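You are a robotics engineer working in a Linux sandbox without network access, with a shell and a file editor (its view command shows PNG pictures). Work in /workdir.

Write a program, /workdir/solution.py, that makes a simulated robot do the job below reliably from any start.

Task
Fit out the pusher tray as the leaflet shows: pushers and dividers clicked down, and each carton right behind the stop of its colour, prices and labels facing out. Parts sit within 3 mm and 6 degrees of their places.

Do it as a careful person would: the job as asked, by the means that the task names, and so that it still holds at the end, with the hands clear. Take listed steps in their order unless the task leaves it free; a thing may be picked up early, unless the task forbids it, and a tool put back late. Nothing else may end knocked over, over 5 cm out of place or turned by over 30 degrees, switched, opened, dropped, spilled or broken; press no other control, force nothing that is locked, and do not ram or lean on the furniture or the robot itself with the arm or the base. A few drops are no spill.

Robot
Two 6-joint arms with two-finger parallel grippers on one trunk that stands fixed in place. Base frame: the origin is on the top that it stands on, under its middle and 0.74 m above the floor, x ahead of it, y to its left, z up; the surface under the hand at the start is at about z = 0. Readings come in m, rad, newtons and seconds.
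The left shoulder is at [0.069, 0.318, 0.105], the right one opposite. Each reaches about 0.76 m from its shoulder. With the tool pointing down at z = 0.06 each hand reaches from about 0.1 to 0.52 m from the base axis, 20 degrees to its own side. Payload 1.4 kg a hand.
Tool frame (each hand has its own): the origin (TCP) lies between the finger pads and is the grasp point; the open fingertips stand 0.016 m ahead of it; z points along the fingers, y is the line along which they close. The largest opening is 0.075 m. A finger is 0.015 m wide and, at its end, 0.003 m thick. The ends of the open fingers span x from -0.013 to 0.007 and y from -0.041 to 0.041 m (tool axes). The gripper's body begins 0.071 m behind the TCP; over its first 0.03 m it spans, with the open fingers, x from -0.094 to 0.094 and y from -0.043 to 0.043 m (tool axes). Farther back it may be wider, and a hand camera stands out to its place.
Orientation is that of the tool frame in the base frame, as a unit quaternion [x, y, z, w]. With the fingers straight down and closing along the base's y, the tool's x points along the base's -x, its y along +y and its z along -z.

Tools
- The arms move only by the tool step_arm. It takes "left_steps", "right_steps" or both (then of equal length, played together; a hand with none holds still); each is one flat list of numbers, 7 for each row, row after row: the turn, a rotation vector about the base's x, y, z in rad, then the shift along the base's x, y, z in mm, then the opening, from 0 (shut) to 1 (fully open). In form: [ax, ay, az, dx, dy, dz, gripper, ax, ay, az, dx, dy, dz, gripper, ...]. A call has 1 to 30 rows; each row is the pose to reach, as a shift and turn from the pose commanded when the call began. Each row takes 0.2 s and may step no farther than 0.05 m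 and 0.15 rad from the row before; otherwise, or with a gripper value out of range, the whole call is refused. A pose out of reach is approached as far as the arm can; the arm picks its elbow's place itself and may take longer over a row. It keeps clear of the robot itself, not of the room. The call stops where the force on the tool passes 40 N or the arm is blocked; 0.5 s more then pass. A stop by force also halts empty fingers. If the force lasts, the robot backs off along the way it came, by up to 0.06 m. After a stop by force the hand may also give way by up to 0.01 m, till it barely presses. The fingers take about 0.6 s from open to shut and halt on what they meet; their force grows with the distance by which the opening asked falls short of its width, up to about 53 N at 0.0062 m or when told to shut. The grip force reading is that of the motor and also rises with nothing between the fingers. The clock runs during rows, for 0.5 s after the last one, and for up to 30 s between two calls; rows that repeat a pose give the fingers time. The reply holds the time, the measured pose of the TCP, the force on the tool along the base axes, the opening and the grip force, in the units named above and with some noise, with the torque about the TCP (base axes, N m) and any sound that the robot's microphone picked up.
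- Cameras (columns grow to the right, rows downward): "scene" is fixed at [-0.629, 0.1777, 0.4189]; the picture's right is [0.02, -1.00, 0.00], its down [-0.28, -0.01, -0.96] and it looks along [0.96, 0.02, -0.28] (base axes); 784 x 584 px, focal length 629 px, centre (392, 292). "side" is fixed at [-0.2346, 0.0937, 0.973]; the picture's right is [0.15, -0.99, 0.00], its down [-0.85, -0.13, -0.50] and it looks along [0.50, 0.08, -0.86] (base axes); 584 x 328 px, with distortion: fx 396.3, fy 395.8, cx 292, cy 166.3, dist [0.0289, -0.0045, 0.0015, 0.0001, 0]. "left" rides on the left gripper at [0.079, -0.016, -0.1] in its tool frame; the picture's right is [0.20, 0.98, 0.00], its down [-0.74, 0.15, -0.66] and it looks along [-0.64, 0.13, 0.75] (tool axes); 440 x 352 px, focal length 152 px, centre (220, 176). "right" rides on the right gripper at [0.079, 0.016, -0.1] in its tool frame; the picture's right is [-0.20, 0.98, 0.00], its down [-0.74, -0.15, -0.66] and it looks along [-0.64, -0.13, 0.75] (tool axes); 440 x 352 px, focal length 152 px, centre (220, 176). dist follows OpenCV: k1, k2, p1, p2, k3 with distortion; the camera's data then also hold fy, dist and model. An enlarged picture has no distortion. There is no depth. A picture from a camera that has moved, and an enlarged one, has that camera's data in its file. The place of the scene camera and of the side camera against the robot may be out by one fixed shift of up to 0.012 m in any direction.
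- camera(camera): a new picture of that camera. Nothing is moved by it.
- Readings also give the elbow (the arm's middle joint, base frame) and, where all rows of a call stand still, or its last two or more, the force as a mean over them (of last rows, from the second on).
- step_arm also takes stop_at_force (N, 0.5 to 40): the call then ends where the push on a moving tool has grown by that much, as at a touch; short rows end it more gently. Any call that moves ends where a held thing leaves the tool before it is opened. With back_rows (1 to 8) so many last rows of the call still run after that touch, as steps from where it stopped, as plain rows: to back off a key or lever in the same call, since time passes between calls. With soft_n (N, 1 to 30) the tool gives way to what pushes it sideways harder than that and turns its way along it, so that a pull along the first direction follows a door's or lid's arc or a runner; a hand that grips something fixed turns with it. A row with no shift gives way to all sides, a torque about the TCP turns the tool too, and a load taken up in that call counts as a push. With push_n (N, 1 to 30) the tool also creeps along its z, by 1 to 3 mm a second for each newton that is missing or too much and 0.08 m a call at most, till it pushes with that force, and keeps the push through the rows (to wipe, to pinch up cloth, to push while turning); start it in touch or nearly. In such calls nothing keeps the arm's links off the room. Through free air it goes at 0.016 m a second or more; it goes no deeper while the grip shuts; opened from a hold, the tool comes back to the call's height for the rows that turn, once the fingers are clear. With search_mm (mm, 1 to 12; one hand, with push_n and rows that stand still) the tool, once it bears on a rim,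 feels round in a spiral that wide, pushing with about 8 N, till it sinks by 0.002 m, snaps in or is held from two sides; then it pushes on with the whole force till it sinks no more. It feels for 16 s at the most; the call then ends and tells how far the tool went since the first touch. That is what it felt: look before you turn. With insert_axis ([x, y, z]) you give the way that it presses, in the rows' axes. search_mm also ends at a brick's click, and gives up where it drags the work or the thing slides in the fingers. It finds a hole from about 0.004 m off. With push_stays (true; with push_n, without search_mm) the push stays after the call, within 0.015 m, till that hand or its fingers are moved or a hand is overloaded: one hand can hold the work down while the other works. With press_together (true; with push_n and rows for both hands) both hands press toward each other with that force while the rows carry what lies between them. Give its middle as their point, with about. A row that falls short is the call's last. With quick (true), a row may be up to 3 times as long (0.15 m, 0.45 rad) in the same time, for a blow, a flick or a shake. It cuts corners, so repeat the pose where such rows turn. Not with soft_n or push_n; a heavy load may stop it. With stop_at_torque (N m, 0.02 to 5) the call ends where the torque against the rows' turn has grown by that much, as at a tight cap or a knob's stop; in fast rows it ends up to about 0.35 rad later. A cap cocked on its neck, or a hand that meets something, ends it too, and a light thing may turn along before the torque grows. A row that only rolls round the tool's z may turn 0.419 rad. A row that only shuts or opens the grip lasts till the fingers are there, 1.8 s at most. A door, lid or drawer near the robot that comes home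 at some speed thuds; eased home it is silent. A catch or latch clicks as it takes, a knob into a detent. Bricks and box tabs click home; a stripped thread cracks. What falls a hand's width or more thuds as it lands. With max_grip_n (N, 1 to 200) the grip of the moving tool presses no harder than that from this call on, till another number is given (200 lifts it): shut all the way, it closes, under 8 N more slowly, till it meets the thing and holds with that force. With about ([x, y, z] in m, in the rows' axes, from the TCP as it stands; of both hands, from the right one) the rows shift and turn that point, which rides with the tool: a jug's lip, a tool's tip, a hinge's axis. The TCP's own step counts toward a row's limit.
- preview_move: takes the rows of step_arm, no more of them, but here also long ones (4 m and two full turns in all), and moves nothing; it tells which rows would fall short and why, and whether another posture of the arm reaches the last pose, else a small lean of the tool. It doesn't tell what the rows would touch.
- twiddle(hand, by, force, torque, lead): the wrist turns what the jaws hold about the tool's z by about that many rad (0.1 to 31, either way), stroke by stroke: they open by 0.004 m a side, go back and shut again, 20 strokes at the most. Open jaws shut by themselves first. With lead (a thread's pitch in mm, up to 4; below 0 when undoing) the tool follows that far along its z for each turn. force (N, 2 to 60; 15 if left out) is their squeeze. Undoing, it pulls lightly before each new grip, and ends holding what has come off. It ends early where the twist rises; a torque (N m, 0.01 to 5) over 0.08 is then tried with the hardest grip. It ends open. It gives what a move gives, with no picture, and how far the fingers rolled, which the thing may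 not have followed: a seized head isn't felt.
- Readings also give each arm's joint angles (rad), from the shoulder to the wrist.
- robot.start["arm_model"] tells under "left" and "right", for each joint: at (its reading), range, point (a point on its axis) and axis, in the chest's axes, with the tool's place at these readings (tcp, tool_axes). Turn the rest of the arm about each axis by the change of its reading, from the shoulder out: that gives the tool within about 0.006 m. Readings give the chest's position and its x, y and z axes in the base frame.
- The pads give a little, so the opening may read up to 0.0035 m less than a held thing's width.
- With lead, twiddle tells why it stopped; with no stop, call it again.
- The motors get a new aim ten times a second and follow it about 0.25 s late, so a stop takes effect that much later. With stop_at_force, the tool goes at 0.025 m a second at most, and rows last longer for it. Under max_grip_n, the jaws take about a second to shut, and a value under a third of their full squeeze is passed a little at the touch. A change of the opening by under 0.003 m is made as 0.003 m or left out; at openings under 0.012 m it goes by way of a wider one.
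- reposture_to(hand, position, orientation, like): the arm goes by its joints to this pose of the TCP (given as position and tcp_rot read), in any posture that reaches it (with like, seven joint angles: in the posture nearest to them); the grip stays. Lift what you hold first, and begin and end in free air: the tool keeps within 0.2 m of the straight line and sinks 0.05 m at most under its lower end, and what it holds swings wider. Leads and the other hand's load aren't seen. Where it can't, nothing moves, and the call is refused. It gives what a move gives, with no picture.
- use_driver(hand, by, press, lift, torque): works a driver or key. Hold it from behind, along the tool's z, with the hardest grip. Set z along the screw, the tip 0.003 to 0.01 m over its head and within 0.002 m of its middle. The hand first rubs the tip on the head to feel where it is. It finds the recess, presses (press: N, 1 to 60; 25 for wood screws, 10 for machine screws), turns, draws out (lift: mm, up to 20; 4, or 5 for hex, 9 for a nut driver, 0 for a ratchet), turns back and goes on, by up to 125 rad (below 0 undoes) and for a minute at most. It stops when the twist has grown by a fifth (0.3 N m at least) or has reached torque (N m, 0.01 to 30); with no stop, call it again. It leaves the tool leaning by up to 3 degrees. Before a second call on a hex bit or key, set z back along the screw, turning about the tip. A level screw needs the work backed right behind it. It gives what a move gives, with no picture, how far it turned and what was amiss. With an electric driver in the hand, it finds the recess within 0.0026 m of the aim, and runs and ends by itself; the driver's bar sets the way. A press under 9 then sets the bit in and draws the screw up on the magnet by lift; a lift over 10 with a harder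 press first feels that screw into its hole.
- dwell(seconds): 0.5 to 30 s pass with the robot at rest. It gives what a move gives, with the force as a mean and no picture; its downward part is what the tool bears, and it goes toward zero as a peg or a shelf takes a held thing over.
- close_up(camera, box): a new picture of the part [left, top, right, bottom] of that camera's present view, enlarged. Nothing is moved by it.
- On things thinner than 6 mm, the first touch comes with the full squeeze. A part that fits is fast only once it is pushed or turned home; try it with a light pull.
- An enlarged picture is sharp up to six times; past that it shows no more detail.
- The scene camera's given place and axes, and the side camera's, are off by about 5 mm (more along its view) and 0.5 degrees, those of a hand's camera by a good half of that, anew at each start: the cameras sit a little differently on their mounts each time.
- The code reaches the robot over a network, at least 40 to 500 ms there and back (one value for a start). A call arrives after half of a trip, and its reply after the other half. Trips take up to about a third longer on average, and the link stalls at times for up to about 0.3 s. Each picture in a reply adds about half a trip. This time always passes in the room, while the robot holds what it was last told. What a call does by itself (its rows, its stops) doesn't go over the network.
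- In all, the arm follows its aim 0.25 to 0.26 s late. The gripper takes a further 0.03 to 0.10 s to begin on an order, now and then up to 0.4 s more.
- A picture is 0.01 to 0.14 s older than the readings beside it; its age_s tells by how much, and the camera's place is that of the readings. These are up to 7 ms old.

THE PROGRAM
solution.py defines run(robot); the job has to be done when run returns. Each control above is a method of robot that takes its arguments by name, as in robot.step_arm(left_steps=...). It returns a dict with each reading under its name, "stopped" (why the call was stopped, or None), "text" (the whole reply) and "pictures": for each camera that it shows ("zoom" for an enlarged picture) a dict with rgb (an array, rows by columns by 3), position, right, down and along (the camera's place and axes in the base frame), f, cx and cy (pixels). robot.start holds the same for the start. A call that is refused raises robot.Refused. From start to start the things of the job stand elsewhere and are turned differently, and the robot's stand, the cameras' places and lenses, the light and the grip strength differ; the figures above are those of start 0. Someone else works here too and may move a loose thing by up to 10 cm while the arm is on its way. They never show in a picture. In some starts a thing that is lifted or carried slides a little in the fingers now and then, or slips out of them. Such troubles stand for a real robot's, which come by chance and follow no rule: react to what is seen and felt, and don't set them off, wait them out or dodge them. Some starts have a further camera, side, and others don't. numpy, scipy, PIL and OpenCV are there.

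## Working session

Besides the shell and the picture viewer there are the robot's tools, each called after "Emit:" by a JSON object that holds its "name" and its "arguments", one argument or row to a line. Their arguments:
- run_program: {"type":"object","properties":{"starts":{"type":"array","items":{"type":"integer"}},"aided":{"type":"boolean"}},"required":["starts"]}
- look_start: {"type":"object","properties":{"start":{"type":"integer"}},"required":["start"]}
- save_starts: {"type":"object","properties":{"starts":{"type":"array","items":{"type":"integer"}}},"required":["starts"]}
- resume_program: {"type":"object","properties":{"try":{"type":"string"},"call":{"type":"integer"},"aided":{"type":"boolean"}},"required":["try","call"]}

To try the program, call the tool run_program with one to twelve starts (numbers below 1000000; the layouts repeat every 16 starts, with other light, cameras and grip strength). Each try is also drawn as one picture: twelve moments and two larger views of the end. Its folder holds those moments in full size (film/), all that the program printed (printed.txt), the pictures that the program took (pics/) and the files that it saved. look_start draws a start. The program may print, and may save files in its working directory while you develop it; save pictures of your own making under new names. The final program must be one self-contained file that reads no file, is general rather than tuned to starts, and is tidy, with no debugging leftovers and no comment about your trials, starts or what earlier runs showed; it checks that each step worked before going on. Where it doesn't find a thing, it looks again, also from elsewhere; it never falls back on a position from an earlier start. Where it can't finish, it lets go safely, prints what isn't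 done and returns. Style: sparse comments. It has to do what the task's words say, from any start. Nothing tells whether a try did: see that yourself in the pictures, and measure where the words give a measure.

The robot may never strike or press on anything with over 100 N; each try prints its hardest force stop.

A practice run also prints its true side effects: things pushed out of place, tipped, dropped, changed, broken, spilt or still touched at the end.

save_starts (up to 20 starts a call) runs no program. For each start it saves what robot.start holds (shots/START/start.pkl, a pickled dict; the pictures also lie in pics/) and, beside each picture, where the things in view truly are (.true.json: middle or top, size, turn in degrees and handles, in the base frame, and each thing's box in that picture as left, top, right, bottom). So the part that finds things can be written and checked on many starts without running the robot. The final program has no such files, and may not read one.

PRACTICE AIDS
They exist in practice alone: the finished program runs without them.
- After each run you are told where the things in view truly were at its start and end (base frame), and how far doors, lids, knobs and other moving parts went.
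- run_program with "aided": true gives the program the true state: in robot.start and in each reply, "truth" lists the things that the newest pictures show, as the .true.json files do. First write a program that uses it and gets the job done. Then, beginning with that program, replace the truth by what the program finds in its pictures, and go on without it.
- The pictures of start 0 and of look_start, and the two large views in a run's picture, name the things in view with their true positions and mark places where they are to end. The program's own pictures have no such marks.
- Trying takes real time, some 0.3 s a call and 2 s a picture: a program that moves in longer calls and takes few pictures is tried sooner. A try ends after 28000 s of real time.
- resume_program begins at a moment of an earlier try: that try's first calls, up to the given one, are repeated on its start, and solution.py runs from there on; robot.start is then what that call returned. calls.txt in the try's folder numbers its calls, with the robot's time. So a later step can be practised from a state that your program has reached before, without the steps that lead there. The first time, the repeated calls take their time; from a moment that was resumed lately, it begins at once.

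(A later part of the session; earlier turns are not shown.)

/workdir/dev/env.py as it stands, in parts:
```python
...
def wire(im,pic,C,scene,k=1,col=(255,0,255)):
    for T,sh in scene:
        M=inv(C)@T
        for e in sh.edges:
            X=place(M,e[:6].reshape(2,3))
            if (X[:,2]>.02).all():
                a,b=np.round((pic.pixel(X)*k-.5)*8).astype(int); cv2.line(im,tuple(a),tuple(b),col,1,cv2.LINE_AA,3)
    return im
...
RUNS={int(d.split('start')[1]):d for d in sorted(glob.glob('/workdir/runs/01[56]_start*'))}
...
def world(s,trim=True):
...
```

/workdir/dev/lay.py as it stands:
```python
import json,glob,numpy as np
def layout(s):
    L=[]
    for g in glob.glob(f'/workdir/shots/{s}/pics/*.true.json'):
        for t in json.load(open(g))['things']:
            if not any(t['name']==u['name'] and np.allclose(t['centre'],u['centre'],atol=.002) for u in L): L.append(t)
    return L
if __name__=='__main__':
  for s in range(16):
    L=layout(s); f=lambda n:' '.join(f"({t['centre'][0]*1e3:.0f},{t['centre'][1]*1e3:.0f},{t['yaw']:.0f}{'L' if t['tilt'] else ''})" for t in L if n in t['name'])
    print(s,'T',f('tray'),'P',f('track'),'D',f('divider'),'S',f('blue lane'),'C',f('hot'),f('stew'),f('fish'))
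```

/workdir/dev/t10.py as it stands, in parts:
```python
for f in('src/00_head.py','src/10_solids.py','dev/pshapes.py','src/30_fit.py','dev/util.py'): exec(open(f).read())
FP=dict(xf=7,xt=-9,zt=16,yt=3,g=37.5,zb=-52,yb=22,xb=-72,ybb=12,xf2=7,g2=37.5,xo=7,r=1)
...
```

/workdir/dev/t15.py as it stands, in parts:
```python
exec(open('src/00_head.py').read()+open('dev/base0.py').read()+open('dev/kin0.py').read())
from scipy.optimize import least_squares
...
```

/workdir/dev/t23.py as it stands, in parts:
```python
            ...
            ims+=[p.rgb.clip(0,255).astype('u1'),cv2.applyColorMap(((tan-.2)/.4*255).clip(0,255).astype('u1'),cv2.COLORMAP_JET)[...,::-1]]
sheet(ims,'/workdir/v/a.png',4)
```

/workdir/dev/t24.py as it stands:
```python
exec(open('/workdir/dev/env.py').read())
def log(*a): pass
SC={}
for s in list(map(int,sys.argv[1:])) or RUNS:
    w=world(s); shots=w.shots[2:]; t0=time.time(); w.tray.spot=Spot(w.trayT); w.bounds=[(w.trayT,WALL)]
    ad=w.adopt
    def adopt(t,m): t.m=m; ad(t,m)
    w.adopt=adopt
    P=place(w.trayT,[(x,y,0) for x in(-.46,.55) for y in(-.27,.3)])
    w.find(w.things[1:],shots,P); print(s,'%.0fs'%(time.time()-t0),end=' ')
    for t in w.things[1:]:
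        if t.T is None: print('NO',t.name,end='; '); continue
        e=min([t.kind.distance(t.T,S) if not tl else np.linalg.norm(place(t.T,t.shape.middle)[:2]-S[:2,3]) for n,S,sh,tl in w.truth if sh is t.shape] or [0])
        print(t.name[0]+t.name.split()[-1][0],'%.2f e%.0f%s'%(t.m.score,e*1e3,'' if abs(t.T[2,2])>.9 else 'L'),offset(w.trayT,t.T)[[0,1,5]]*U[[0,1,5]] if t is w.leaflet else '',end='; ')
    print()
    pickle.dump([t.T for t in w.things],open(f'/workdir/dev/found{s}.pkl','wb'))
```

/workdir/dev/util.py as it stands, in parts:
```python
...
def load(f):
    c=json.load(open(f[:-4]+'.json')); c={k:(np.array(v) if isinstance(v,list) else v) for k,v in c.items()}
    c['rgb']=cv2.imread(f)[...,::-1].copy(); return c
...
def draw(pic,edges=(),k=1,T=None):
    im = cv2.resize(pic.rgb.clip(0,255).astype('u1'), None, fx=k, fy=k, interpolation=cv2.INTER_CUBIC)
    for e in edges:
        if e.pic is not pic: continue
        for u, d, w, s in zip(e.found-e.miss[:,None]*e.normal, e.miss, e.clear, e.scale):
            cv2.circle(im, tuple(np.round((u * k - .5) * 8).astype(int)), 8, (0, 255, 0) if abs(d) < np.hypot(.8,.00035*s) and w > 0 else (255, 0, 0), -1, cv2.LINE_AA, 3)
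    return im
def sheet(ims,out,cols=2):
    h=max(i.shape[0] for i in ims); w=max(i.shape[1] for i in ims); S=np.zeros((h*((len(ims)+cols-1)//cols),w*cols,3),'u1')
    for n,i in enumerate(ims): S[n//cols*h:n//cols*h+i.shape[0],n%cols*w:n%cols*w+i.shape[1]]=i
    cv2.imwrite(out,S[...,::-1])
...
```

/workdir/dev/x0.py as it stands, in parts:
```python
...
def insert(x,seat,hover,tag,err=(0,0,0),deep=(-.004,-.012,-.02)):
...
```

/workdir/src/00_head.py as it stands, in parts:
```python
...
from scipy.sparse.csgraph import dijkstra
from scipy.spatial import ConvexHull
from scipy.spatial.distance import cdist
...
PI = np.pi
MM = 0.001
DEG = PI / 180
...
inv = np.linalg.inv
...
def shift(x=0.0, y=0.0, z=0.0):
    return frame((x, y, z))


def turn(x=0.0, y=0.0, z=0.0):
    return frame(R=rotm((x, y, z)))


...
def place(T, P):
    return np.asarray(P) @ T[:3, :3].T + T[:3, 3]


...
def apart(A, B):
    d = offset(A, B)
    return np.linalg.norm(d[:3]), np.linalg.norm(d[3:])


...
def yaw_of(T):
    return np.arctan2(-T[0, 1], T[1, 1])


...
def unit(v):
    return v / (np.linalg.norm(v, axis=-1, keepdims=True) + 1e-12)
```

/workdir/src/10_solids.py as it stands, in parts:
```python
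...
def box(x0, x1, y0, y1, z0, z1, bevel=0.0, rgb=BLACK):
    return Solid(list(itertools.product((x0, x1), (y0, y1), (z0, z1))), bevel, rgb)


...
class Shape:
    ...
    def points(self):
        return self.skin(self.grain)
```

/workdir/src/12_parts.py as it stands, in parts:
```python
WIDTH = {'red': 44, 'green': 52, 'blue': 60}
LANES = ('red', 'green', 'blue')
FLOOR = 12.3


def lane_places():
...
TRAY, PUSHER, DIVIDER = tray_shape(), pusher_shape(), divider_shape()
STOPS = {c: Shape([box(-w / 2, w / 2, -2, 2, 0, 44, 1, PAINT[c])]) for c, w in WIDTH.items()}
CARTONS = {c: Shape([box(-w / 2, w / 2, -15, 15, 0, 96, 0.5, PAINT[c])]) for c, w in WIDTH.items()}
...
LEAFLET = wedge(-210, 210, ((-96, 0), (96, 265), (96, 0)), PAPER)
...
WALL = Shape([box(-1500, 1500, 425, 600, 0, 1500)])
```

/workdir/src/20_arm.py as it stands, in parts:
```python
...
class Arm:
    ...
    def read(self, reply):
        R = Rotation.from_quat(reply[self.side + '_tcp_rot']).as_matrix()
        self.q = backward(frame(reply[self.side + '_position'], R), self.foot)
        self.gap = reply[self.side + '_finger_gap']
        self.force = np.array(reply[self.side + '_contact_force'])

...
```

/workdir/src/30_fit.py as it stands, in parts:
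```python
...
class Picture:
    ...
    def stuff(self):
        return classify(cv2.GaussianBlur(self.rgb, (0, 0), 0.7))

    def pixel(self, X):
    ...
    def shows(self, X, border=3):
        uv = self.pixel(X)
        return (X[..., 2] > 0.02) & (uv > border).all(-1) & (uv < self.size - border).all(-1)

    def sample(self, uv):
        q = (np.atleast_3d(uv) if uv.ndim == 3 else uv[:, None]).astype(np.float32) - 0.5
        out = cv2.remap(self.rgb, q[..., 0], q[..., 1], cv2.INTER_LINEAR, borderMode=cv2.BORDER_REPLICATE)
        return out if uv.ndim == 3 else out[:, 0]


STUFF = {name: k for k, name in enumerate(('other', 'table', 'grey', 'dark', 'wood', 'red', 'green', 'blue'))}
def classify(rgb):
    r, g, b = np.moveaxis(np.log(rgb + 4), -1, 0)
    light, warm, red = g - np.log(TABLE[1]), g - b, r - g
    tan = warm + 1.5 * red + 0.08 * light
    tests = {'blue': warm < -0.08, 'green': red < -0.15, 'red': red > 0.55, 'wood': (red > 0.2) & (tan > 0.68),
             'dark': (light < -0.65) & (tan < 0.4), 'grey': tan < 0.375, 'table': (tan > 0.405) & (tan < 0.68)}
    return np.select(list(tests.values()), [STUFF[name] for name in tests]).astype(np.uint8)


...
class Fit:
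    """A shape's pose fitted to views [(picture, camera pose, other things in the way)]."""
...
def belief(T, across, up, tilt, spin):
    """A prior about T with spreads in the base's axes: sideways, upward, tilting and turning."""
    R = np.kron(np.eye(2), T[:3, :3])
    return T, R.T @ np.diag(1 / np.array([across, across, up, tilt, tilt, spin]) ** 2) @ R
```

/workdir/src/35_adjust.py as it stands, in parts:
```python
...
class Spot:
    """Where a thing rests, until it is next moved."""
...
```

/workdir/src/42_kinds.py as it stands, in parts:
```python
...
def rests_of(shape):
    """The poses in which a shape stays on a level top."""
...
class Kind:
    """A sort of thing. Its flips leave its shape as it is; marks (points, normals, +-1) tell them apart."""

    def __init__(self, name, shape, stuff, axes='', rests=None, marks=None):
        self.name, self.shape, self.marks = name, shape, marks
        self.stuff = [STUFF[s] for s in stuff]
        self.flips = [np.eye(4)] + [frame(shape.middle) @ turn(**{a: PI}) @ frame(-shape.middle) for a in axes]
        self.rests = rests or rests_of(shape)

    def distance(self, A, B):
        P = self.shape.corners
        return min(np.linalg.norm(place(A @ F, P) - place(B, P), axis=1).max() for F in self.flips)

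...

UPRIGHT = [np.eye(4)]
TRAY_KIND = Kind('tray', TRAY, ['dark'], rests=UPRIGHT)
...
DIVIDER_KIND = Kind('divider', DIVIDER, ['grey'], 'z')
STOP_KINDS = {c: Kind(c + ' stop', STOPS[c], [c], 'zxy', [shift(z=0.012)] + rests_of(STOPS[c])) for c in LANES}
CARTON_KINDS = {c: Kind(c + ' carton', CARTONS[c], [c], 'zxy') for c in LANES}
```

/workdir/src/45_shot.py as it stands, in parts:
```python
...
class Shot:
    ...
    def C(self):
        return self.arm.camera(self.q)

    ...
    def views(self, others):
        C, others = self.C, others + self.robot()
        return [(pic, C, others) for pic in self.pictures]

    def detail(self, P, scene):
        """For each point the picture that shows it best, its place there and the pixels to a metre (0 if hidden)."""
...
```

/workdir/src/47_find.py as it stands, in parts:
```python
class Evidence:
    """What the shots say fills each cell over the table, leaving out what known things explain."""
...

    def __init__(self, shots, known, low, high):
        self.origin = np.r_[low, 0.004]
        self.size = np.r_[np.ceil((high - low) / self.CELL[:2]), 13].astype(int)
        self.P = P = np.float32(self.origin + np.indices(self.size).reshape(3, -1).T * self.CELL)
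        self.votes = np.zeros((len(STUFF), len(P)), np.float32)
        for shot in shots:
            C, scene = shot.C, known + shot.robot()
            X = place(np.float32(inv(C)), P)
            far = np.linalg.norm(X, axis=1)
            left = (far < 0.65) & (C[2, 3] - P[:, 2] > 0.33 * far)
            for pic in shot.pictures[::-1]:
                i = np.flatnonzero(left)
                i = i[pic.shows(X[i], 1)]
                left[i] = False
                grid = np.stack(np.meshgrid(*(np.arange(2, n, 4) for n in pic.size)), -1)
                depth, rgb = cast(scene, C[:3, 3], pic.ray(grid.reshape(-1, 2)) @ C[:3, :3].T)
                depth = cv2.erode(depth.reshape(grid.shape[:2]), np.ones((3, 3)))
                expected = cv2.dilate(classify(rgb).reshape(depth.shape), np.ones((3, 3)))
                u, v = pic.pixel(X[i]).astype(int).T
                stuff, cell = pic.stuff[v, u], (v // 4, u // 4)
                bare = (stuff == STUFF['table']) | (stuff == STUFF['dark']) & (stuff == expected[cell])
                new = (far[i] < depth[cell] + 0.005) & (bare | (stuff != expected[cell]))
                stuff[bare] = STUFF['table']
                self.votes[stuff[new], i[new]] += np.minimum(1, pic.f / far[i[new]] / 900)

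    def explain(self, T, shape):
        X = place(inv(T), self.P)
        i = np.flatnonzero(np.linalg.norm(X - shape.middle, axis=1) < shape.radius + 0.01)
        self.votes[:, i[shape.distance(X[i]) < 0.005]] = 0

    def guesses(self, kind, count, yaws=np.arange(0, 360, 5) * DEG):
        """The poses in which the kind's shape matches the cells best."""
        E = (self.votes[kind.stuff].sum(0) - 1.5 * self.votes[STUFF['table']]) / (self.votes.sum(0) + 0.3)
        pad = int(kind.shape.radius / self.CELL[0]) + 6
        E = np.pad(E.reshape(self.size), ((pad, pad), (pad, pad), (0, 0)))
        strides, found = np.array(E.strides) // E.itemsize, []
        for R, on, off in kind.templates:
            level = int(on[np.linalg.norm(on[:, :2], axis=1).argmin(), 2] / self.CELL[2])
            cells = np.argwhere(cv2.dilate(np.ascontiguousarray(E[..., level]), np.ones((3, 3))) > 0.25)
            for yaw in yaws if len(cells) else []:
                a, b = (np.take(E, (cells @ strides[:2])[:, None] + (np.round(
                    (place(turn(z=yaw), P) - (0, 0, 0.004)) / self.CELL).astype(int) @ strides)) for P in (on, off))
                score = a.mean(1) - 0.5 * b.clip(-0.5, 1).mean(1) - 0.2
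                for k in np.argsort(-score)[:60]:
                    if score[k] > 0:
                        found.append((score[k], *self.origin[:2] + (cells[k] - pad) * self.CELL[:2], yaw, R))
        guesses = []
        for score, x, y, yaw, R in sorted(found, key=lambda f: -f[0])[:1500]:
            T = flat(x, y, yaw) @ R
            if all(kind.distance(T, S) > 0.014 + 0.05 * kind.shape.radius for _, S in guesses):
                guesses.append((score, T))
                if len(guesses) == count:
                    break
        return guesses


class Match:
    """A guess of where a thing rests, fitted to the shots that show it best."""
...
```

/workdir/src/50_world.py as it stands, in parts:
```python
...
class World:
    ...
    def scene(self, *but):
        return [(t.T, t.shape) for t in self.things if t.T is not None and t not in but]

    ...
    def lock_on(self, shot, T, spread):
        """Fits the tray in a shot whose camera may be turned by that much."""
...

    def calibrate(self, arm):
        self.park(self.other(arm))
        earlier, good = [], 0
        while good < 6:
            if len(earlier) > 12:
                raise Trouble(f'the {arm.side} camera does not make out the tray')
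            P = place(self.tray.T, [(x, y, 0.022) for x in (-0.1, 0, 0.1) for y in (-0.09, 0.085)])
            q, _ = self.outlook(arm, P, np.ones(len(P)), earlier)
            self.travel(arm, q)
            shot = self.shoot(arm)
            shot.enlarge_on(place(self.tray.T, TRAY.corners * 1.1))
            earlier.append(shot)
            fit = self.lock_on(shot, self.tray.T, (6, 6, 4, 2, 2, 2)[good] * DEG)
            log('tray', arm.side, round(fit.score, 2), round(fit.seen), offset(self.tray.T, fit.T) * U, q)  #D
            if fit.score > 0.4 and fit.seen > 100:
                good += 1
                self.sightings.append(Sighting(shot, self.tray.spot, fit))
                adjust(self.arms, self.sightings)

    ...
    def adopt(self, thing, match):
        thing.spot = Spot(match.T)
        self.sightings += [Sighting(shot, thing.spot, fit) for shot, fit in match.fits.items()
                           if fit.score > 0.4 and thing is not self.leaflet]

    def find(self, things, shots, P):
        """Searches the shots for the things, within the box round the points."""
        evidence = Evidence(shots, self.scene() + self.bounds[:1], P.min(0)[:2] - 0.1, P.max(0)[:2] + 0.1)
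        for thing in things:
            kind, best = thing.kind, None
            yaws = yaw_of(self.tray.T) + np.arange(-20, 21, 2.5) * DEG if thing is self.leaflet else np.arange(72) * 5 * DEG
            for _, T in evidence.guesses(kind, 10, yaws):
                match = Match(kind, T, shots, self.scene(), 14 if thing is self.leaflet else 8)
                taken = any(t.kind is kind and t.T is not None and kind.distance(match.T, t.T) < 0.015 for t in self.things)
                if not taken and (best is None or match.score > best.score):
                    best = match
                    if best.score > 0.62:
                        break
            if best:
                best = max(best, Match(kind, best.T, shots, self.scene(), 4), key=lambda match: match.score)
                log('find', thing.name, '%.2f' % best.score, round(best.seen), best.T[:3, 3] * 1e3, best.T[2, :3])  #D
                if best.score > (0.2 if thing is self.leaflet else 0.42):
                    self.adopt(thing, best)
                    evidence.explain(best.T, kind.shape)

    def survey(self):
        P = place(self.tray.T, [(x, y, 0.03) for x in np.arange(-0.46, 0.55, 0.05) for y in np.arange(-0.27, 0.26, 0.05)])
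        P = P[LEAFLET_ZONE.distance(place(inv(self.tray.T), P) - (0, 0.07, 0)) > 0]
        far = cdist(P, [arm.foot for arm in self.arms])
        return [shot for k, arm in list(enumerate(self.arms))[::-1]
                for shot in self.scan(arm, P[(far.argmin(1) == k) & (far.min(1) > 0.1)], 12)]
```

```bash
cd /workdir; python3 - <<'E'
p='src/47_find.py'; s=open(p).read()
s=s.replace('''    def guesses(self, kind, count, yaws=np.arange(0, 360, 5) * DEG):
        """The poses in which the kind's shape matches the cells best."""
        E = (self.votes[kind.stuff].sum(0) - 1.5 * self.votes[STUFF['table']]) / (self.votes.sum(0) + 0.3)
        pad = int(kind.shape.radius / self.CELL[0]) + 6
        E = np.pad(E.reshape(self.size), ((pad, pad), (pad, pad), (0, 0)))
''','''    def field(self, kind):
        E = (self.votes[kind.stuff].sum(0) - 1.5 * self.votes[STUFF['table']]) / (self.votes.sum(0) + 0.3)
        return E.reshape(self.size)

    def support(self, kind, T):
        cells = np.round((place(T, kind.shape.points) - self.origin) / self.CELL).astype(int).clip(0, self.size - 1)
        return self.field(kind)[tuple(cells.T)].mean()

    def guesses(self, kind, count, yaws=np.arange(0, 360, 5) * DEG):
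        """The poses in which the kind's shape matches the cells best."""
        pad = int(kind.shape.radius / self.CELL[0]) + 6
        E = np.pad(self.field(kind), ((pad, pad), (pad, pad), (0, 0)))
''')
s=s.replace('''for _, S in guesses):
                guesses.append((score, T))''','''for S in guesses):
                guesses.append(T)''')
open(p,'w').write(s)
p='src/50_world.py'; s=open(p).read()
a=s.index("    def find("); b=s.index("    def survey")
s=s[:a]+'''    def vacant(self, kind, T):
        P = place(T, kind.shape.points)
        return all((t.shape.distance(place(inv(t.T), P)) < (3 * MM if t.kind is kind else -2 * MM)).mean() < 0.3
                   for t in self.things if t.T is not None)

    def best_match(self, kind, evidence, shots):
        if kind is LEAFLET_KIND:
            guesses = evidence.guesses(kind, 10, yaw_of(self.tray.T) + np.arange(-20, 21, 2.5) * DEG)
        else:
            guesses = evidence.guesses(kind, 12)
        if kind in STOP_KINDS.values() and self.holder.spot:
            pockets = [self.holder.T @ shift(x, 0, 0.012) for x in POCKETS]
            guesses.insert(0, max(pockets, key=lambda T: evidence.support(kind, T)))
        best = None
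        for T in guesses:
            match = Match(kind, T, shots, self.scene(), 14 if kind is LEAFLET_KIND else 8)
            if self.vacant(kind, match.T) and (best is None or match.score > best.score):
                best = match
                if best.score > 0.64:
                    break
        return best and max(best, Match(kind, best.T, shots, self.scene(), 4), key=lambda match: match.score)

    def find(self, things, shots, P):
        """Searches the shots for the things, round the points. What is doubtful gets a closer look."""
        for attempt in range(4):
            missing = [t for t in things if t.T is None]
            if not missing:
                break
            evidence = Evidence(shots, self.scene() + self.bounds[:1], P.min(0)[:2] - 0.1, P.max(0)[:2] + 0.1)
            failed = set()
            for thing in missing:
                match = thing.kind not in failed and self.best_match(thing.kind, evidence, shots)
                sure = 0.3 if thing is self.leaflet else 0.55
                if match and attempt and 0.2 < match.score < sure:
                    closer = self.inspect(place(match.T, thing.shape.corners), 2)
                    match = Match(thing.kind, match.T, closer, self.scene())
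                    shots, sure = shots + closer, min(sure, 0.45)
                log('find', attempt, thing.name, match and ('%.2f' % match.score, round(match.seen), match.T[:3, 3] * 1e3, match.T[2, :3]))  #D
                if match and match.score > sure:
                    self.adopt(thing, match)
                    evidence.explain(match.T, thing.shape)
                else:
                    failed.add(thing.kind)

'''+s[b:]
open(p,'w').write(s)
p='src/12_parts.py'; s=open(p).read()
s=s.replace("FLOOR = 12.3\n","FLOOR = 12.3\nPOCKETS = (-0.078, 0.0, 0.078)\n")
open(p,'w').write(s)
p='dev/t24.py'; s=open(p).read()
s=s.replace("    w.adopt=adopt\n","    w.adopt=adopt; w.inspect=lambda P,n:(print('[look]',end=''),shots)[1]\n")
open(p,'w').write(s)
E
python3 dev/t24.py | sed 's/ll [^;]*;//; s/[rgb]c 0.[678][0-9] e[0-9] ; //g; s/pp 0.[678][0-9] e[0-9] ; //g'
cat > dev/t25.py <<'E'
exec(open('/workdir/dev/env.py').read())
import collections
acc=collections.defaultdict(lambda:[0,0,0]); ims=[]
for s in RUNS:
    w=world(s); F=pickle.load(open(f'/workdir/dev/found{s}.pkl','rb')); 
    for t,T in zip(w.things,F): t.spot=None if T is None else Spot(T)
    for t in w.things[3:9]:
        if t.T is None: continue
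        S=next(S for n,S,sh,tl in w.truth if sh is t.shape); T=min((t.T@f for f in t.kind.flips),key=lambda T:apart(T,S)[1])
        m=Match(t.kind,T,w.shots[2:],w.scene(t),3,6); lo,hi=t.shape.corners.min(0),t.shape.corners.max(0)
        for sh,fit in m.fits.items():
            if fit.score<.5: continue
            for side in(0,1):
                x,z=np.meshgrid(np.arange(-32,32)*MM*(1-2*side),np.arange(99,-1,-1)*MM); P=place(fit.T,np.stack([x,0*x+(lo,hi)[side][1],z],-1).reshape(-1,3))
                c=unit(sh.C[:3,3]-P.mean(0))@fit.T[:3,1]*(2*side-1)
                if c<.25: continue
                k,uv,fine=sh.detail(P,w.scene(t)); rgb=np.choose(k[:,None],[p.sample(uv) for p in sh.pictures]); wt=(fine*c/1000)**3
                a=acc[t.name,side]; a[0]=a[0]+rgb*wt[:,None]; a[1]=a[1]+wt; a[2]=a[2]+wt*(classify(rgb)!=t.kind.stuff[0])
    if s in (3,31):
        t=w.holder; m=Match(t.kind,t.T,w.shots[2:],w.scene(t),3,2)
        for sh,fit in m.fits.items():
            e=max(fit.edges,key=lambda e:len(e.P)*e.pic.f); ims.append(draw(e.pic,fit.edges))
K=sorted(acc)
A=np.vstack([np.hstack([(acc[k][0]/(acc[k][1][:,None]+1e-6)).reshape(100,64,3) for k in K]),np.hstack([np.repeat((255*acc[k][2]/(acc[k][1]+1e-6)).reshape(100,64,1),3,2) for k in K])])
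A=cv2.resize(A.clip(0,255).astype('u1'),None,fx=2.29,fy=2.29); B=np.hstack(ims); print(K)
cv2.imwrite('/workdir/v/a.png',np.vstack([A,B[:,:A.shape[1]]])[...,::-1])
E
python3 dev/t25.py
```

```text
3 27s  sh 0.60 e3 ; rs 0.58 e1 ; gs 0.65 e3 ; bs 0.77 e2 ; dd 0.79 e3 ; dd 0.75 e3 ; dd 0.73 e0L ; dd 0.76 e3 ; 
16 17s  sh 0.60 e7 ; rs 0.72 e4 ; gs 0.70 e4 ; bs 0.80 e4 ; dd 0.79 e2 ; dd 0.78 e4 ; dd 0.73 e2 ; dd 0.74 e3 ; 
17 28s  sh 0.58 e3 ; rs 0.69 e1 ; gs 0.67 e2 ; bs 0.66 e2 ; dd 0.70 e2 ; dd 0.74 e2 ; dd 0.76 e1 ; NO divider; 
23 14s  sh 0.57 e5 ; rs 0.60 e3 ; gs 0.72 e5 ; bs 0.78 e4 ; dd 0.73 e2 ; dd 0.81 e4 ; dd 0.69 e3 ; dd 0.81 e4 ; 
25 28s  sh 0.57 e3 ; rs 0.62 e3 ; gs 0.68 e3 ; bs 0.67 e3 ; dd 0.73 e4 ; dd 0.74 e7 ; dd 0.56 e2L ; dd 0.59 e4 ; 
[look][look][look][look][look][look][look][look][look][look][look][look][look][look]26 86s  sh 0.49 e7 ; NO red stop; NO green stop; NO blue stop; dd 0.72 e1 ; dd 0.68 e4 ; dd 0.53 e3 ; NO divider; 
28 27s  sh 0.61 e5 ; rs 0.62 e5 ; gs 0.68 e6 ; bs 0.61 e4 ; dd 0.70 e4L ; dd 0.85 e4 ; dd 0.83 e5 ; dd 0.80 e3 ; 
30 34s  sh 0.56 e5 ; rs 0.66 e1 ; gs 0.63 e5 ; bs 0.64 e5 ; dd 0.79 e3 ; dd 0.75 e3 ; dd 0.78 e4 ; dd 0.67 e6 ; 
31 13s  sh 0.61 e4 ; rs 0.60 e2 ; gs 0.69 e6 ; bs 0.70 e5 ; dd 0.70 e3 ; dd 0.73 e4 ; dd 0.71 e5 ; dd 0.64 e6 ; 
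[('blue carton', 0), ('blue carton', 1), ('blue stop', 0), ('blue stop', 1), ('green carton', 0), ('green carton', 1), ('green stop', 0), ('green stop', 1), ('red carton', 0), ('red carton', 1), ('red stop', 0), ('red stop', 1)]
```

View /workdir/v/a.png

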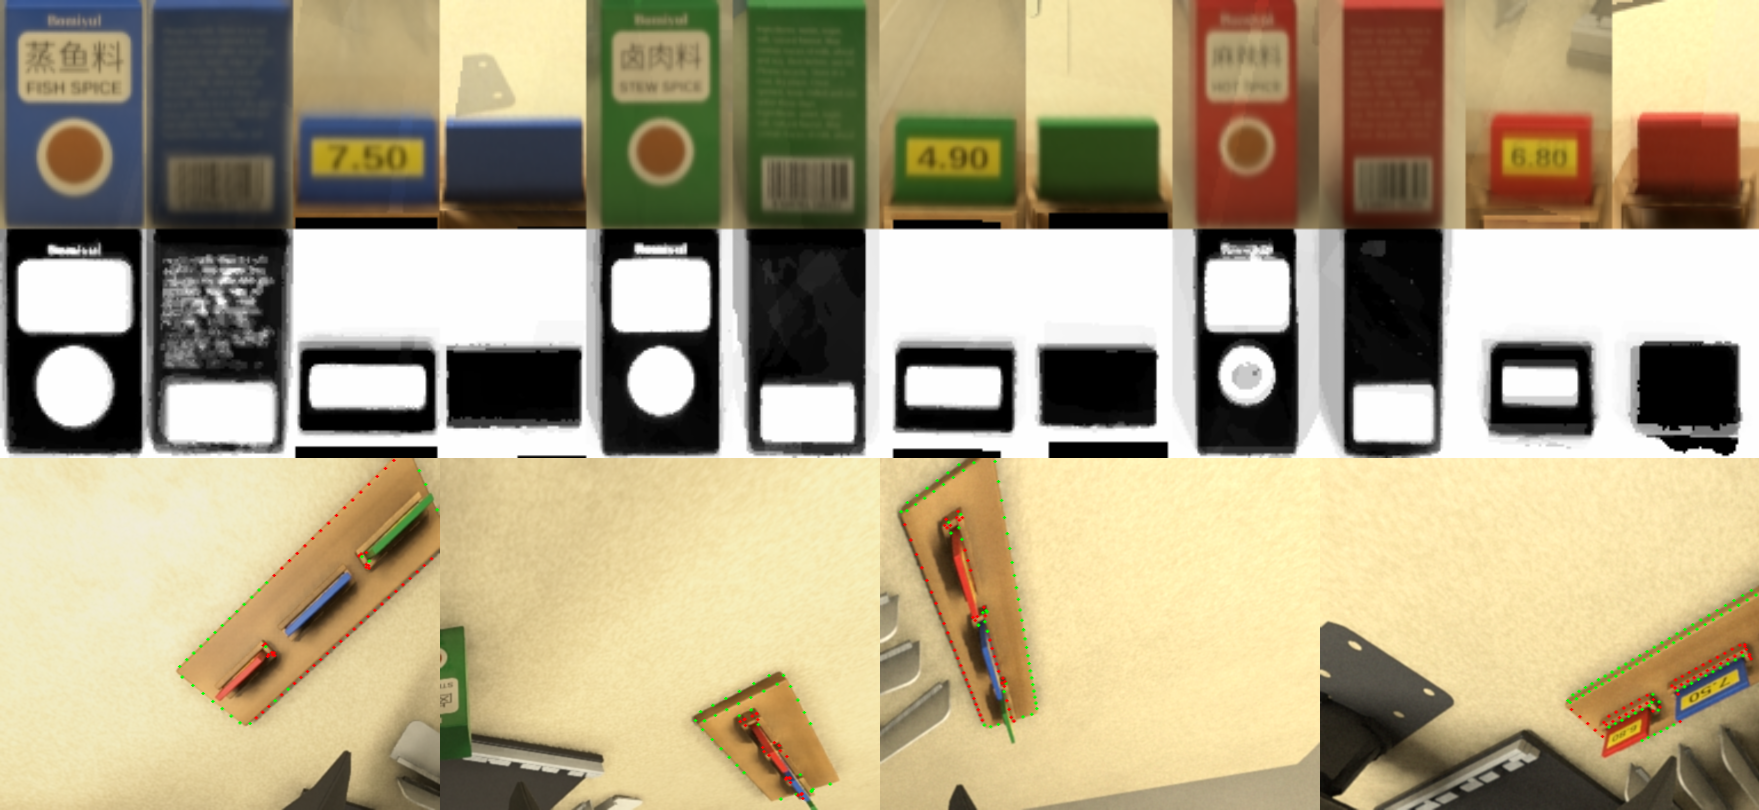

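```bash
cd /workdir; cat > dev/t26.py <<'E'
exec(open('/workdir/dev/env.py').read())
s=17; w=world(s); F=pickle.load(open(f'/workdir/dev/found{s}.pkl','rb')); shots=w.shots[2:]
for t,T in zip(w.things,F): t.spot=None if T is None else Spot(T)
S=next(S for n,S,sh,tl in w.truth if sh is DIVIDER and all(t.T is None or t.kind is not DIVIDER_KIND or t.kind.distance(t.T,S)>.02 for t in w.things))
print(place(inv(w.trayT),S[:3,3])); m=Match(DIVIDER_KIND,S,shots,w.scene()); print(m.score,m.seen,[(round(f.score,2),round(f.seen)) for f in m.fits.values()])
P=place(w.trayT,[(x,y,0) for x in(-.46,.55) for y in(-.27,.3)]); ev=Evidence(shots,w.scene()+[(w.trayT,WALL)],P.min(0)[:2]-.1,P.max(0)[:2]+.1)
print(ev.support(DIVIDER_KIND,S),[((T[:2,3]*1e3).round(),round(ev.support(DIVIDER_KIND,T),2)) for T in ev.guesses(DIVIDER_KIND,12)],S[:2,3])
E
python3 dev/t26.py
```

```text
[-0.34  0.18  0.  ]
0.7302432222120021 303.4 [(np.float64(0.58), 94), (np.float64(0.82), 78), (np.float64(0.8), 79), (np.float64(0.63), 52)]
0.00072069484 [(array([-60., 480.]), np.float32(0.63)), (array([-60., 457.]), np.float32(0.61)), (array([-59., 498.]), np.float32(0.58)), (array([  1., 467.]), np.float32(0.71)), (array([-65., 475.]), np.float32(0.57)), (array([-60., 495.]), np.float32(0.58)), (array([-36., 499.]), np.float32(0.58)), (array([-124.,  807.]), np.float32(0.65)), (array([-32., 486.]), np.float32(0.64)), (array([-25., 482.]), np.float32(0.61)), (array([-39., 357.]), np.float32(0.56)), (array([-60., 437.]), np.float32(0.61))] [0.51 0.61]
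```

```bash
cd /workdir; python3 - <<'E'
p='src/30_fit.py'; s=open(p).read()
s=s.replace("'blue': warm < -0.08","'blue': r - b < -0.15")
s=s.replace('''        return classify(cv2.GaussianBlur(self.rgb, (0, 0), 0.7))
''','''        stuff = classify(cv2.GaussianBlur(self.rgb, (0, 0), 0.7))
        table = np.uint8(stuff == STUFF['table'])
        return stuff * (table == cv2.erode(table, np.ones((5, 5))))
''')
open(p,'w').write(s)
p='src/47_find.py'; s=open(p).read()
s=s.replace('''known, low, high):
''','''known, area):
        low, high = area.min(0)[:2] - 0.14, area.max(0)[:2] + 0.14
''')
s=s.replace('''        self.votes = np.zeros''','''        self.inside = (cKDTree(area[:, :2]).query(P[::13, :2])[0] < 0.075).reshape(self.size[:2])
        self.votes = np.zeros''')
s=s.replace('''            cells = np.argwhere(cv2.dilate(np.ascontiguousarray(E[..., level]), np.ones((3, 3))) > 0.25)
''','''            cells = np.argwhere(cv2.dilate(E[..., level].copy(), np.ones((3, 3))) * np.pad(self.inside, pad) > 0.2)
''')
s+='''def facing(kind, T, shots, others):
    """The flip of a pose that fits the print on the thing best, and by how much."""
    P, normals, printed = kind.marks
    merit = np.array([0.0 if F[2, 2] > 0 else -2.0 for F in kind.flips])
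    for shot in shots:
        if np.linalg.norm(shot.C[:3, 3] - T[:3, 3]) < 0.45 and shot.wide.shows(place(inv(shot.C), T[:3, 3])):
            for k, F in enumerate(kind.flips):
                X = place(T @ F, P)
                slant = (unit(shot.C[:3, 3] - X) * (normals @ (T @ F)[:3, :3].T)).sum(1)
                best, uv, fine = shot.detail(X, others)
                weight = (fine * slant / 300 - 0.4).clip(0, 1)
                i = np.flatnonzero(weight)
                stuff = np.array([pic.stuff for pic in shot.pictures])[(best[i], *uv[i].astype(int).T[::-1])]
                merit[k] -= 0.2 * weight[i] @ ((stuff != kind.stuff[0]) != printed[i])
    order = np.argsort(-merit)
    return kind.flips[order[0]], merit[order[0]] - merit[order[1]]


'''
open(p,'w').write(s)
p='src/00_head.py'; s=open(p).read()
s=s.replace("import ConvexHull","import ConvexHull, cKDTree")
open(p,'w').write(s)
p='src/42_kinds.py'; s=open(p).read()
a=s.index("UPRIGHT = ")
s=s[:a]+'''def marks(shape, front, back):
    """Points on both faces, their normals, and whether they are printed over; front and back take x and z in mm."""
    w, d, h = shape.corners.max(0) / MM
    x, z = np.mgrid[8 - w:w - 7.9:(w - 8) / 2, 4:h - 3:4].reshape(2, -1)
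    return (np.vstack([np.c_[x, 0 * x + y, z] for y in (-d, d)]) * MM, np.repeat([(0, -1, 0), (0, 1, 0)], len(x), 0),
            np.r_[front(x, z), back(x, z)])


def stop_kind(c):
    price = marks(STOPS[c], lambda x, z: abs(z - 31) < 9, lambda x, z: z < 0)
    return Kind(c + ' stop', STOPS[c], [c], 'zxy', [shift(z=0.012)] + rests_of(STOPS[c]), price)


def carton_kind(c):
    label = marks(CARTONS[c], lambda x, z: (abs(z - 71) < 16) | (np.hypot(x, z - 33) < 0.28 * WIDTH[c]),
                  lambda x, z: abs(z - 18.5) < 13)
    return Kind(c + ' carton', CARTONS[c], [c], 'zxy', marks=label)


'''+s[a:s.index("STOP_KINDS =")]+'''STOP_KINDS = {c: stop_kind(c) for c in LANES}
CARTON_KINDS = {c: carton_kind(c) for c in LANES}


'''
s=s.replace("marks (points, normals, +-1) tell them apart","its marks tell them apart")
open(p,'w').write(s)
p='src/50_world.py'; s=open(p).read()
s=s.replace("P.min(0)[:2] - 0.1, P.max(0)[:2] + 0.1)","P)")
s=s.replace('''    def calibrate(self''','''    def tray_in(self, shot):
        area = np.mgrid[-0.1:0.7:0.05, -0.5:0.7:0.05].reshape(2, -1).T
        guesses = Evidence([shot], [], area).guesses(TRAY_KIND, 3)
        fits = [Fit(shot.views([])[:1], TRAY, S, belief(S, 0.03, 0.02, 0.08, 0.1), (16, 11, 8, 5, 3, 2, 1), 10)
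                for T in guesses for S in (T @ turn(z=k * PI / 2) for k in range(4))]
        fits = [self.lock_on(shot, fit.T, 2 * DEG) for fit in sorted(fits, key=lambda fit: -fit.score)[:4]]
        return max(fits, key=lambda fit: fit.score, default=None)

    def calibrate(self''')
open(p,'w').write(s)
p='dev/t24.py'; s=open(p).read()
s=s.replace("for x in(-.46,.55) for y in(-.27,.3)","for x in np.arange(-.46,.55,.05) for y in np.arange(-.27,.36,.05)")
s=s.replace("    print()\n","""    for t in w.things[3:9]:
        if t.T is not None:
            F,m=facing(t.kind,t.T,shots,w.scene(t)); S=next(S for n,S,sh,tl in w.truth if sh is t.shape); print('OK' if apart(t.T@F,S)[1]<.3 else 'BAD','%.0f'%m,end=' ')
    print()
""")
open(p,'w').write(s)
E
cat > dev/t27.py <<'E'
exec(open('/workdir/dev/env.py').read())
for s in RUNS:
    w=world(s,0); print(s,end=' ')
    for sh in [w.shots[i] for i in (0,1,2,3,8,9)]:
        sh.pictures=sh.pictures[:1]; t=time.time(); f=w.tray_in(sh); print(f and '%.2f(%d) %.0fmm %.0fdeg %.0fs'%(f.score,f.seen,*np.multiply(apart(f.T,w.trayT),(1e3,1/DEG)),time.time()-t),end=' | ')
    print()
E
python3 dev/t27.py & python3 dev/t24.py 3 16 17 23 25 28 30 31 | sed 's/ll [^;]*;//; s/[rgb][cs] 0.[678][0-9] e[0-9] ; //g; s/[pd][pd] 0.[678][0-9] e[0-9] ; //g' > /tmp/o.txt; wait; cat /tmp/o.txt
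```

```text
3 0.72(132) 9mm 3deg 1s | 0.68(88) 17mm 5deg 1s | 0.76(200) 11mm 2deg 1s | 0.82(180) 8mm 3deg 1s | 0.68(146) 20mm 4deg 1s | 0.73(182) 16mm 5deg 1s | 
16 0.68(116) 24mm 6deg 1s | 0.65(130) 11mm 6deg 1s | 0.79(139) 16mm 6deg 1s | 0.69(151) 11mm 5deg 1s | 0.71(142) 4mm 1deg 1s | 0.63(172) 3mm 1deg 1s | 
17 0.72(198) 6mm 1deg 1s | 0.81(133) 8mm 1deg 1s | 0.76(192) 7mm 1deg 1s | 0.70(168) 9mm 1deg 1s | 0.67(164) 22mm 3deg 1s | 0.69(170) 17mm 3deg 1s | 
23 0.61(139) 8mm 5deg 1s | 0.66(79) 29mm 7deg 1s | 0.65(139) 14mm 5deg 1s | 0.67(139) 20mm 5deg 1s | 0.76(187) 9mm 2deg 1s | 0.75(172) 9mm 2deg 1s | 
25 0.66(83) 22mm 5deg 1s | 0.64(120) 16mm 5deg 1s | 0.78(115) 19mm 5deg 1s | 0.72(112) 20mm 5deg 1s | 0.65(157) 8mm 3deg 1s | 0.52(167) 1mm 2deg 1s | 
26 0.29(9) 54mm 15deg 1s | 0.69(196) 7mm 4deg 1s | 0.78(148) 13mm 4deg 1s | 0.71(181) 7mm 4deg 1s | 0.69(174) 12mm 3deg 1s | None | 
28 None | 0.70(107) 14mm 3deg 1s | 0.81(158) 12mm 3deg 1s | 0.83(154) 10mm 3deg 1s | 0.70(152) 19mm 3deg 1s | 0.61(171) 26mm 4deg 1s | 
30 0.62(75) 30mm 7deg 2s | None | 0.72(113) 16mm 8deg 1s | 0.85(165) 13mm 7deg 1s | 0.64(153) 29mm 5deg 1s | 0.65(152) 31mm 6deg 1s | 
31 0.72(81) 5mm 3deg 1s | 0.77(79) 10mm 2deg 1s | 0.66(170) 4mm 3deg 1s | 0.74(173) 9mm 2deg 1s | 0.73(164) 17mm 2deg 1s | 0.64(151) 13mm 3deg 1s | 
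3 26s  sh 0.60 e3 ; rs 0.58 e1 ; dd 0.73 e0L ; OK 21 OK 12 OK 10 OK 8 OK 5 OK 8 
16 21s  sh 0.60 e7 ; OK 14 OK 34 OK 11 OK 9 OK 5 OK 6 
17 33s  sh 0.58 e3 ; NO divider; OK 23 OK 32 OK 6 OK 10 OK 5 OK 7 
23 14s  sh 0.57 e5 ; OK 15 OK 22 OK 19 OK 9 OK 6 OK 9 
[look][look][look][look]25 66s  sh 0.56 e3 ; dd 0.49 e3L ; NO divider; OK 24 OK 53 OK 23 OK 12 OK 7 OK 8 
28 26s  sh 0.61 e5 ; bs 0.59 e4 ; dd 0.70 e4L ; OK 26 OK 54 BAD 0 OK 3 OK 7 BAD 1 
30 30s  sh 0.56 e5 ; OK 13 OK 23 OK 20 OK 8 OK 3 OK 4 
31 13s  sh 0.60 e4 ; OK 11 OK 27 OK 11 OK 14 OK 10 OK 13 
```

```bash
cd /workdir; cat > dev/t26.py <<'E'
exec(open('/workdir/dev/env.py').read())
ims=[]
for s in (17,25):
    w=world(s); F=pickle.load(open(f'/workdir/dev/found{s}.pkl','rb')); shots=w.shots[2:]
    for t,T in zip(w.things,F): t.spot=None if T is None else Spot(T)
    S=next(S for n,S,sh,tl in w.truth if sh is DIVIDER and not tl and all(t.T is None or t.kind is not DIVIDER_KIND or t.kind.distance(t.T,S)>.02 for t in w.things))
    m=Match(DIVIDER_KIND,S,shots,w.scene()); print(place(inv(w.trayT),S[:3,3]),m.score,m.seen,[(round(f.score,2),round(f.seen)) for f in m.fits.values()])
    P=place(w.trayT,[(x,y,0) for x in np.arange(-.46,.55,.05) for y in np.arange(-.27,.36,.05)]); ev=Evidence(shots,w.scene()+[(w.trayT,WALL)],P)
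    print(ev.support(DIVIDER_KIND,m.T),[(*(place(inv(w.trayT),T[:3,3])[:2]*1e3).round().tolist(),round(float(ev.support(DIVIDER_KIND,T)),2)) for T in ev.guesses(DIVIDER_KIND,12)])
    for l in(0,3,5):
        e=ev.field(DIVIDER_KIND)[...,l]; im=cv2.applyColorMap(((e+1)*127).clip(0,255).astype('u1'),cv2.COLORMAP_JET)[...,::-1].copy(); c=(S[:2,3]-ev.origin[:2])/.005; cv2.circle(im,(int(c[1]),int(c[0])),22,(255,255,255)); ims.append(cv2.resize(im[::-1,::-1],None,fx=1.6,fy=1.6))
sheet(ims,'/workdir/v/a.png',3)
E
python3 dev/t26.py
```

```text
[-0.34  0.18  0.  ] 0.7302432222120021 303.4 [(np.float64(0.58), 94), (np.float64(0.82), 78), (np.float64(0.8), 79), (np.float64(0.63), 52)]
0.28413513 [(-169.0, -352.0, 0.59), (-136.0, -311.0, 0.69), (-154.0, -340.0, 0.63), (-18.0, -339.0, 0.54), (-160.0, -370.0, 0.63), (-105.0, -278.0, 0.6), (-146.0, -351.0, 0.66), (-138.0, -368.0, 0.66), (-173.0, -341.0, 0.64), (-108.0, -293.0, 0.71), (-138.0, -331.0, 0.64), (-38.0, -341.0, 0.57)]
[-0.2  0.1  0. ] 0.5866266244232511 240.79999999999995 [(np.float64(0.66), 65), (np.float64(0.52), 55), (np.float64(0.62), 55), (np.float64(0.46), 66)]
0.4097575 [(-294.0, 267.0, 0.53), (-307.0, 290.0, 0.6), (-282.0, 250.0, 0.54), (-320.0, 314.0, 0.58), (-344.0, 347.0, 0.62), (-332.0, 331.0, 0.6), (-241.0, 197.0, 0.45), (-270.0, 234.0, 0.54), (-257.0, 217.0, 0.5), (-357.0, 364.0, 0.54), (-344.0, 327.0, 0.43), (-283.0, 257.0, 0.39)]
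```

View /workdir/v/a.png

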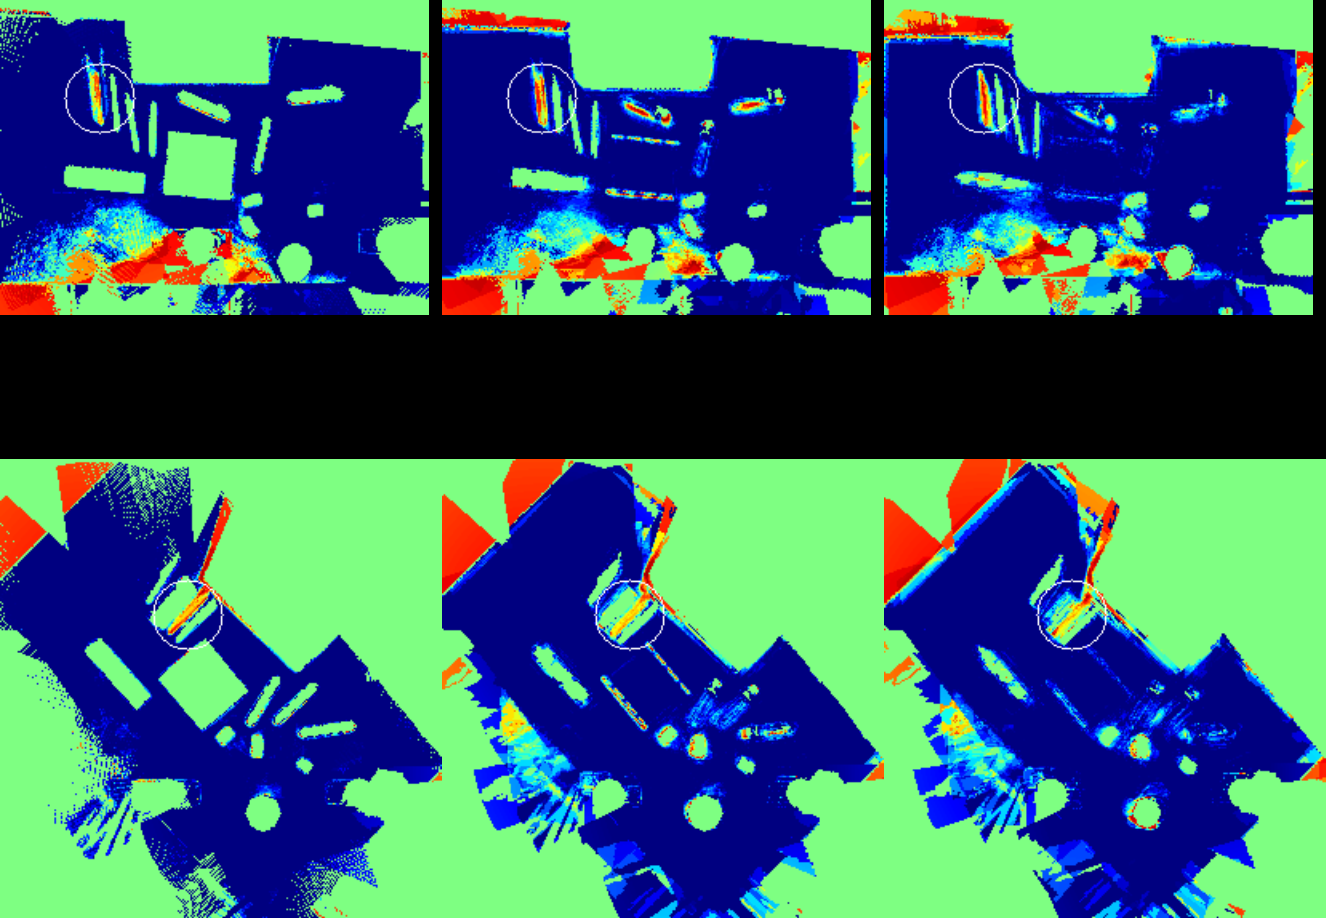

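```bash
cd /workdir; python3 - <<'E'
p='src/47_find.py'; s=open(p).read()
s=s.replace("score = a.mean(1) - 0.5 * b.clip(-0.5, 1).mean(1) - 0.2","score = a.mean(1) - np.maximum(1.1 * b, 0.15 * b).mean(1)")
s=s.replace("[:60]:","[:150]:").replace("[:1500]:","[:5000]:")
s=s.replace('''            if all(kind.distance(T, S) > 0.014 + 0.05 * kind.shape.radius for S in guesses):
                guesses.append(T)
''','''            near = [S for S, at in zip(guesses, places) if np.hypot(x - at[0], y - at[1]) < 0.07]
            if len(near) < 4 and all(kind.distance(T, S) > 0.014 + 0.05 * kind.shape.radius for S in near):
                guesses.append(T)
                places.append((x, y))
''').replace("        guesses = []\n","        guesses, places = [], []\n")
s=s.replace("shape.radius + 0.01)","shape.radius + 0.02)").replace("shape.distance(X[i]) < 0.005]]","shape.distance(X[i]) < 0.002 + 0.04 * shape.radius]]")
s=s.replace('''                self.votes[stuff[new], i[new]] += np.minimum(1, pic.f / far[i[new]] / 900)
''','''                self.votes[stuff[new], i[new]] += np.minimum(1, pic.f / far[i[new]] / 900)
        for T, shape in known:
            self.explain(T, shape)
''').replace("0.002 + 0.04 * shape.radius]]","min(0.002 + 0.04 * shape.radius, 0.015)]]")
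open(p,'w').write(s)
p='src/50_world.py'; s=open(p).read()
s=s.replace("def best_match(self, kind, evidence, shots):","def best_match(self, kind, evidence, shots, count):").replace("evidence.guesses(kind, 12)","evidence.guesses(kind, count)").replace("self.best_match(thing.kind, evidence, shots)","self.best_match(thing.kind, evidence, shots, 12 + 10 * attempt)")
open(p,'w').write(s)
E
F='s/ll \(0...\)[^;]*;/\1/; s/[rgb][cs] 0.[678][0-9] e[0-9] ; //g; s/[pd][pd] 0.[678][0-9] e[0-9] ; //g; s/OK//g'
python3 dev/t24.py 3 16 17 23 | sed "$F" > /tmp/o.txt & python3 dev/t24.py 25 28 30 31 | sed "$F"; wait; cat /tmp/o.txt; python3 dev/t27.py | cut -c1-100
cat > dev/t26.py <<'E'
exec(open('/workdir/dev/env.py').read())
ims=[]
for s in (25,30,3):
    w=world(s); F=pickle.load(open(f'/workdir/dev/found{s}.pkl','rb')); shots=w.shots[2:]
    m=Match(LEAFLET_KIND,F[1],shots,[],4)
    for sh in list(m.fits)[:3]: ims.append(wire(sh.wide.rgb.clip(0,255).astype('u1'),sh.wide,sh.C,[(F[1],LEAFLET),(w.trayT,Shape([box(-500,500,425,426,0,1)]))]))
sheet(ims,'/workdir/v/a.png',3)
E
python3 dev/t26.py
```

```text
25 43s 0.46 sh 0.56 e3 ; dd 0.57 e6L ;  24  53  23  12  7  8 
28 40s 0.58 sh 0.58 e5 ; rs 0.66 e498 ; bs 0.59 e4 ; dd 0.70 e4L ;  25  54 BAD 0  3  7 BAD 1 
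30 37s 0.50 sh 0.56 e5 ;  13  23  20  8  3  4 
31 14s 0.67 sh 0.60 e4 ;  11  27  11  14  10  13 
3 53s 0.51 sh 0.60 e3 ; rs 0.57 e1 ; dd 0.73 e0L ;  21  12  10  8  5  8 
16 22s 0.53 sh 0.60 e7 ;  14  34  11  9  5  6 
17 22s 0.69 sh 0.57 e3 ; gs 0.71 e552 ;  23  32  6  10 BAD 1  7 
23 19s 0.66 sh 0.57 e5 ;  15  22  19  9  6  9 
3 0.72(132) 9mm 3deg 1s | 0.66(107) 13mm 2deg 1s | 0.76(200) 11mm 2deg 1s | 0.82(180) 8mm 3deg 1s | 
16 0.68(116) 24mm 6deg 1s | 0.28(135) 11mm 12deg 1s | 0.79(139) 16mm 6deg 1s | 0.69(151) 11mm 5deg 1
17 0.72(198) 6mm 1deg 1s | 0.81(133) 8mm 1deg 1s | 0.76(192) 7mm 1deg 1s | 0.70(168) 9mm 1deg 1s | 0
23 0.61(139) 8mm 5deg 1s | 0.66(79) 29mm 7deg 1s | 0.65(139) 14mm 5deg 1s | 0.67(140) 20mm 5deg 1s |
25 0.68(83) 21mm 5deg 1s | 0.18(115) 119mm 16deg 1s | 0.78(115) 19mm 5deg 1s | 0.72(112) 20mm 5deg 1
26 0.36(23) 22mm 91deg 1s | 0.68(197) 7mm 4deg 1s | 0.78(148) 13mm 4deg 1s | 0.71(181) 7mm 4deg 1s |
28 0.17(106) 103mm 177deg 1s | 0.72(107) 14mm 3deg 1s | 0.81(158) 12mm 3deg 1s | 0.83(154) 10mm 3deg
30 0.63(79) 31mm 7deg 1s | 0.17(103) 171mm 44deg 1s | 0.64(165) 13mm 8deg 1s | 0.85(161) 13mm 7deg 1
31 0.72(79) 5mm 2deg 1s | 0.77(79) 10mm 2deg 1s | 0.66(170) 4mm 3deg 1s | 0.74(173) 9mm 2deg 1s | 0.
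```

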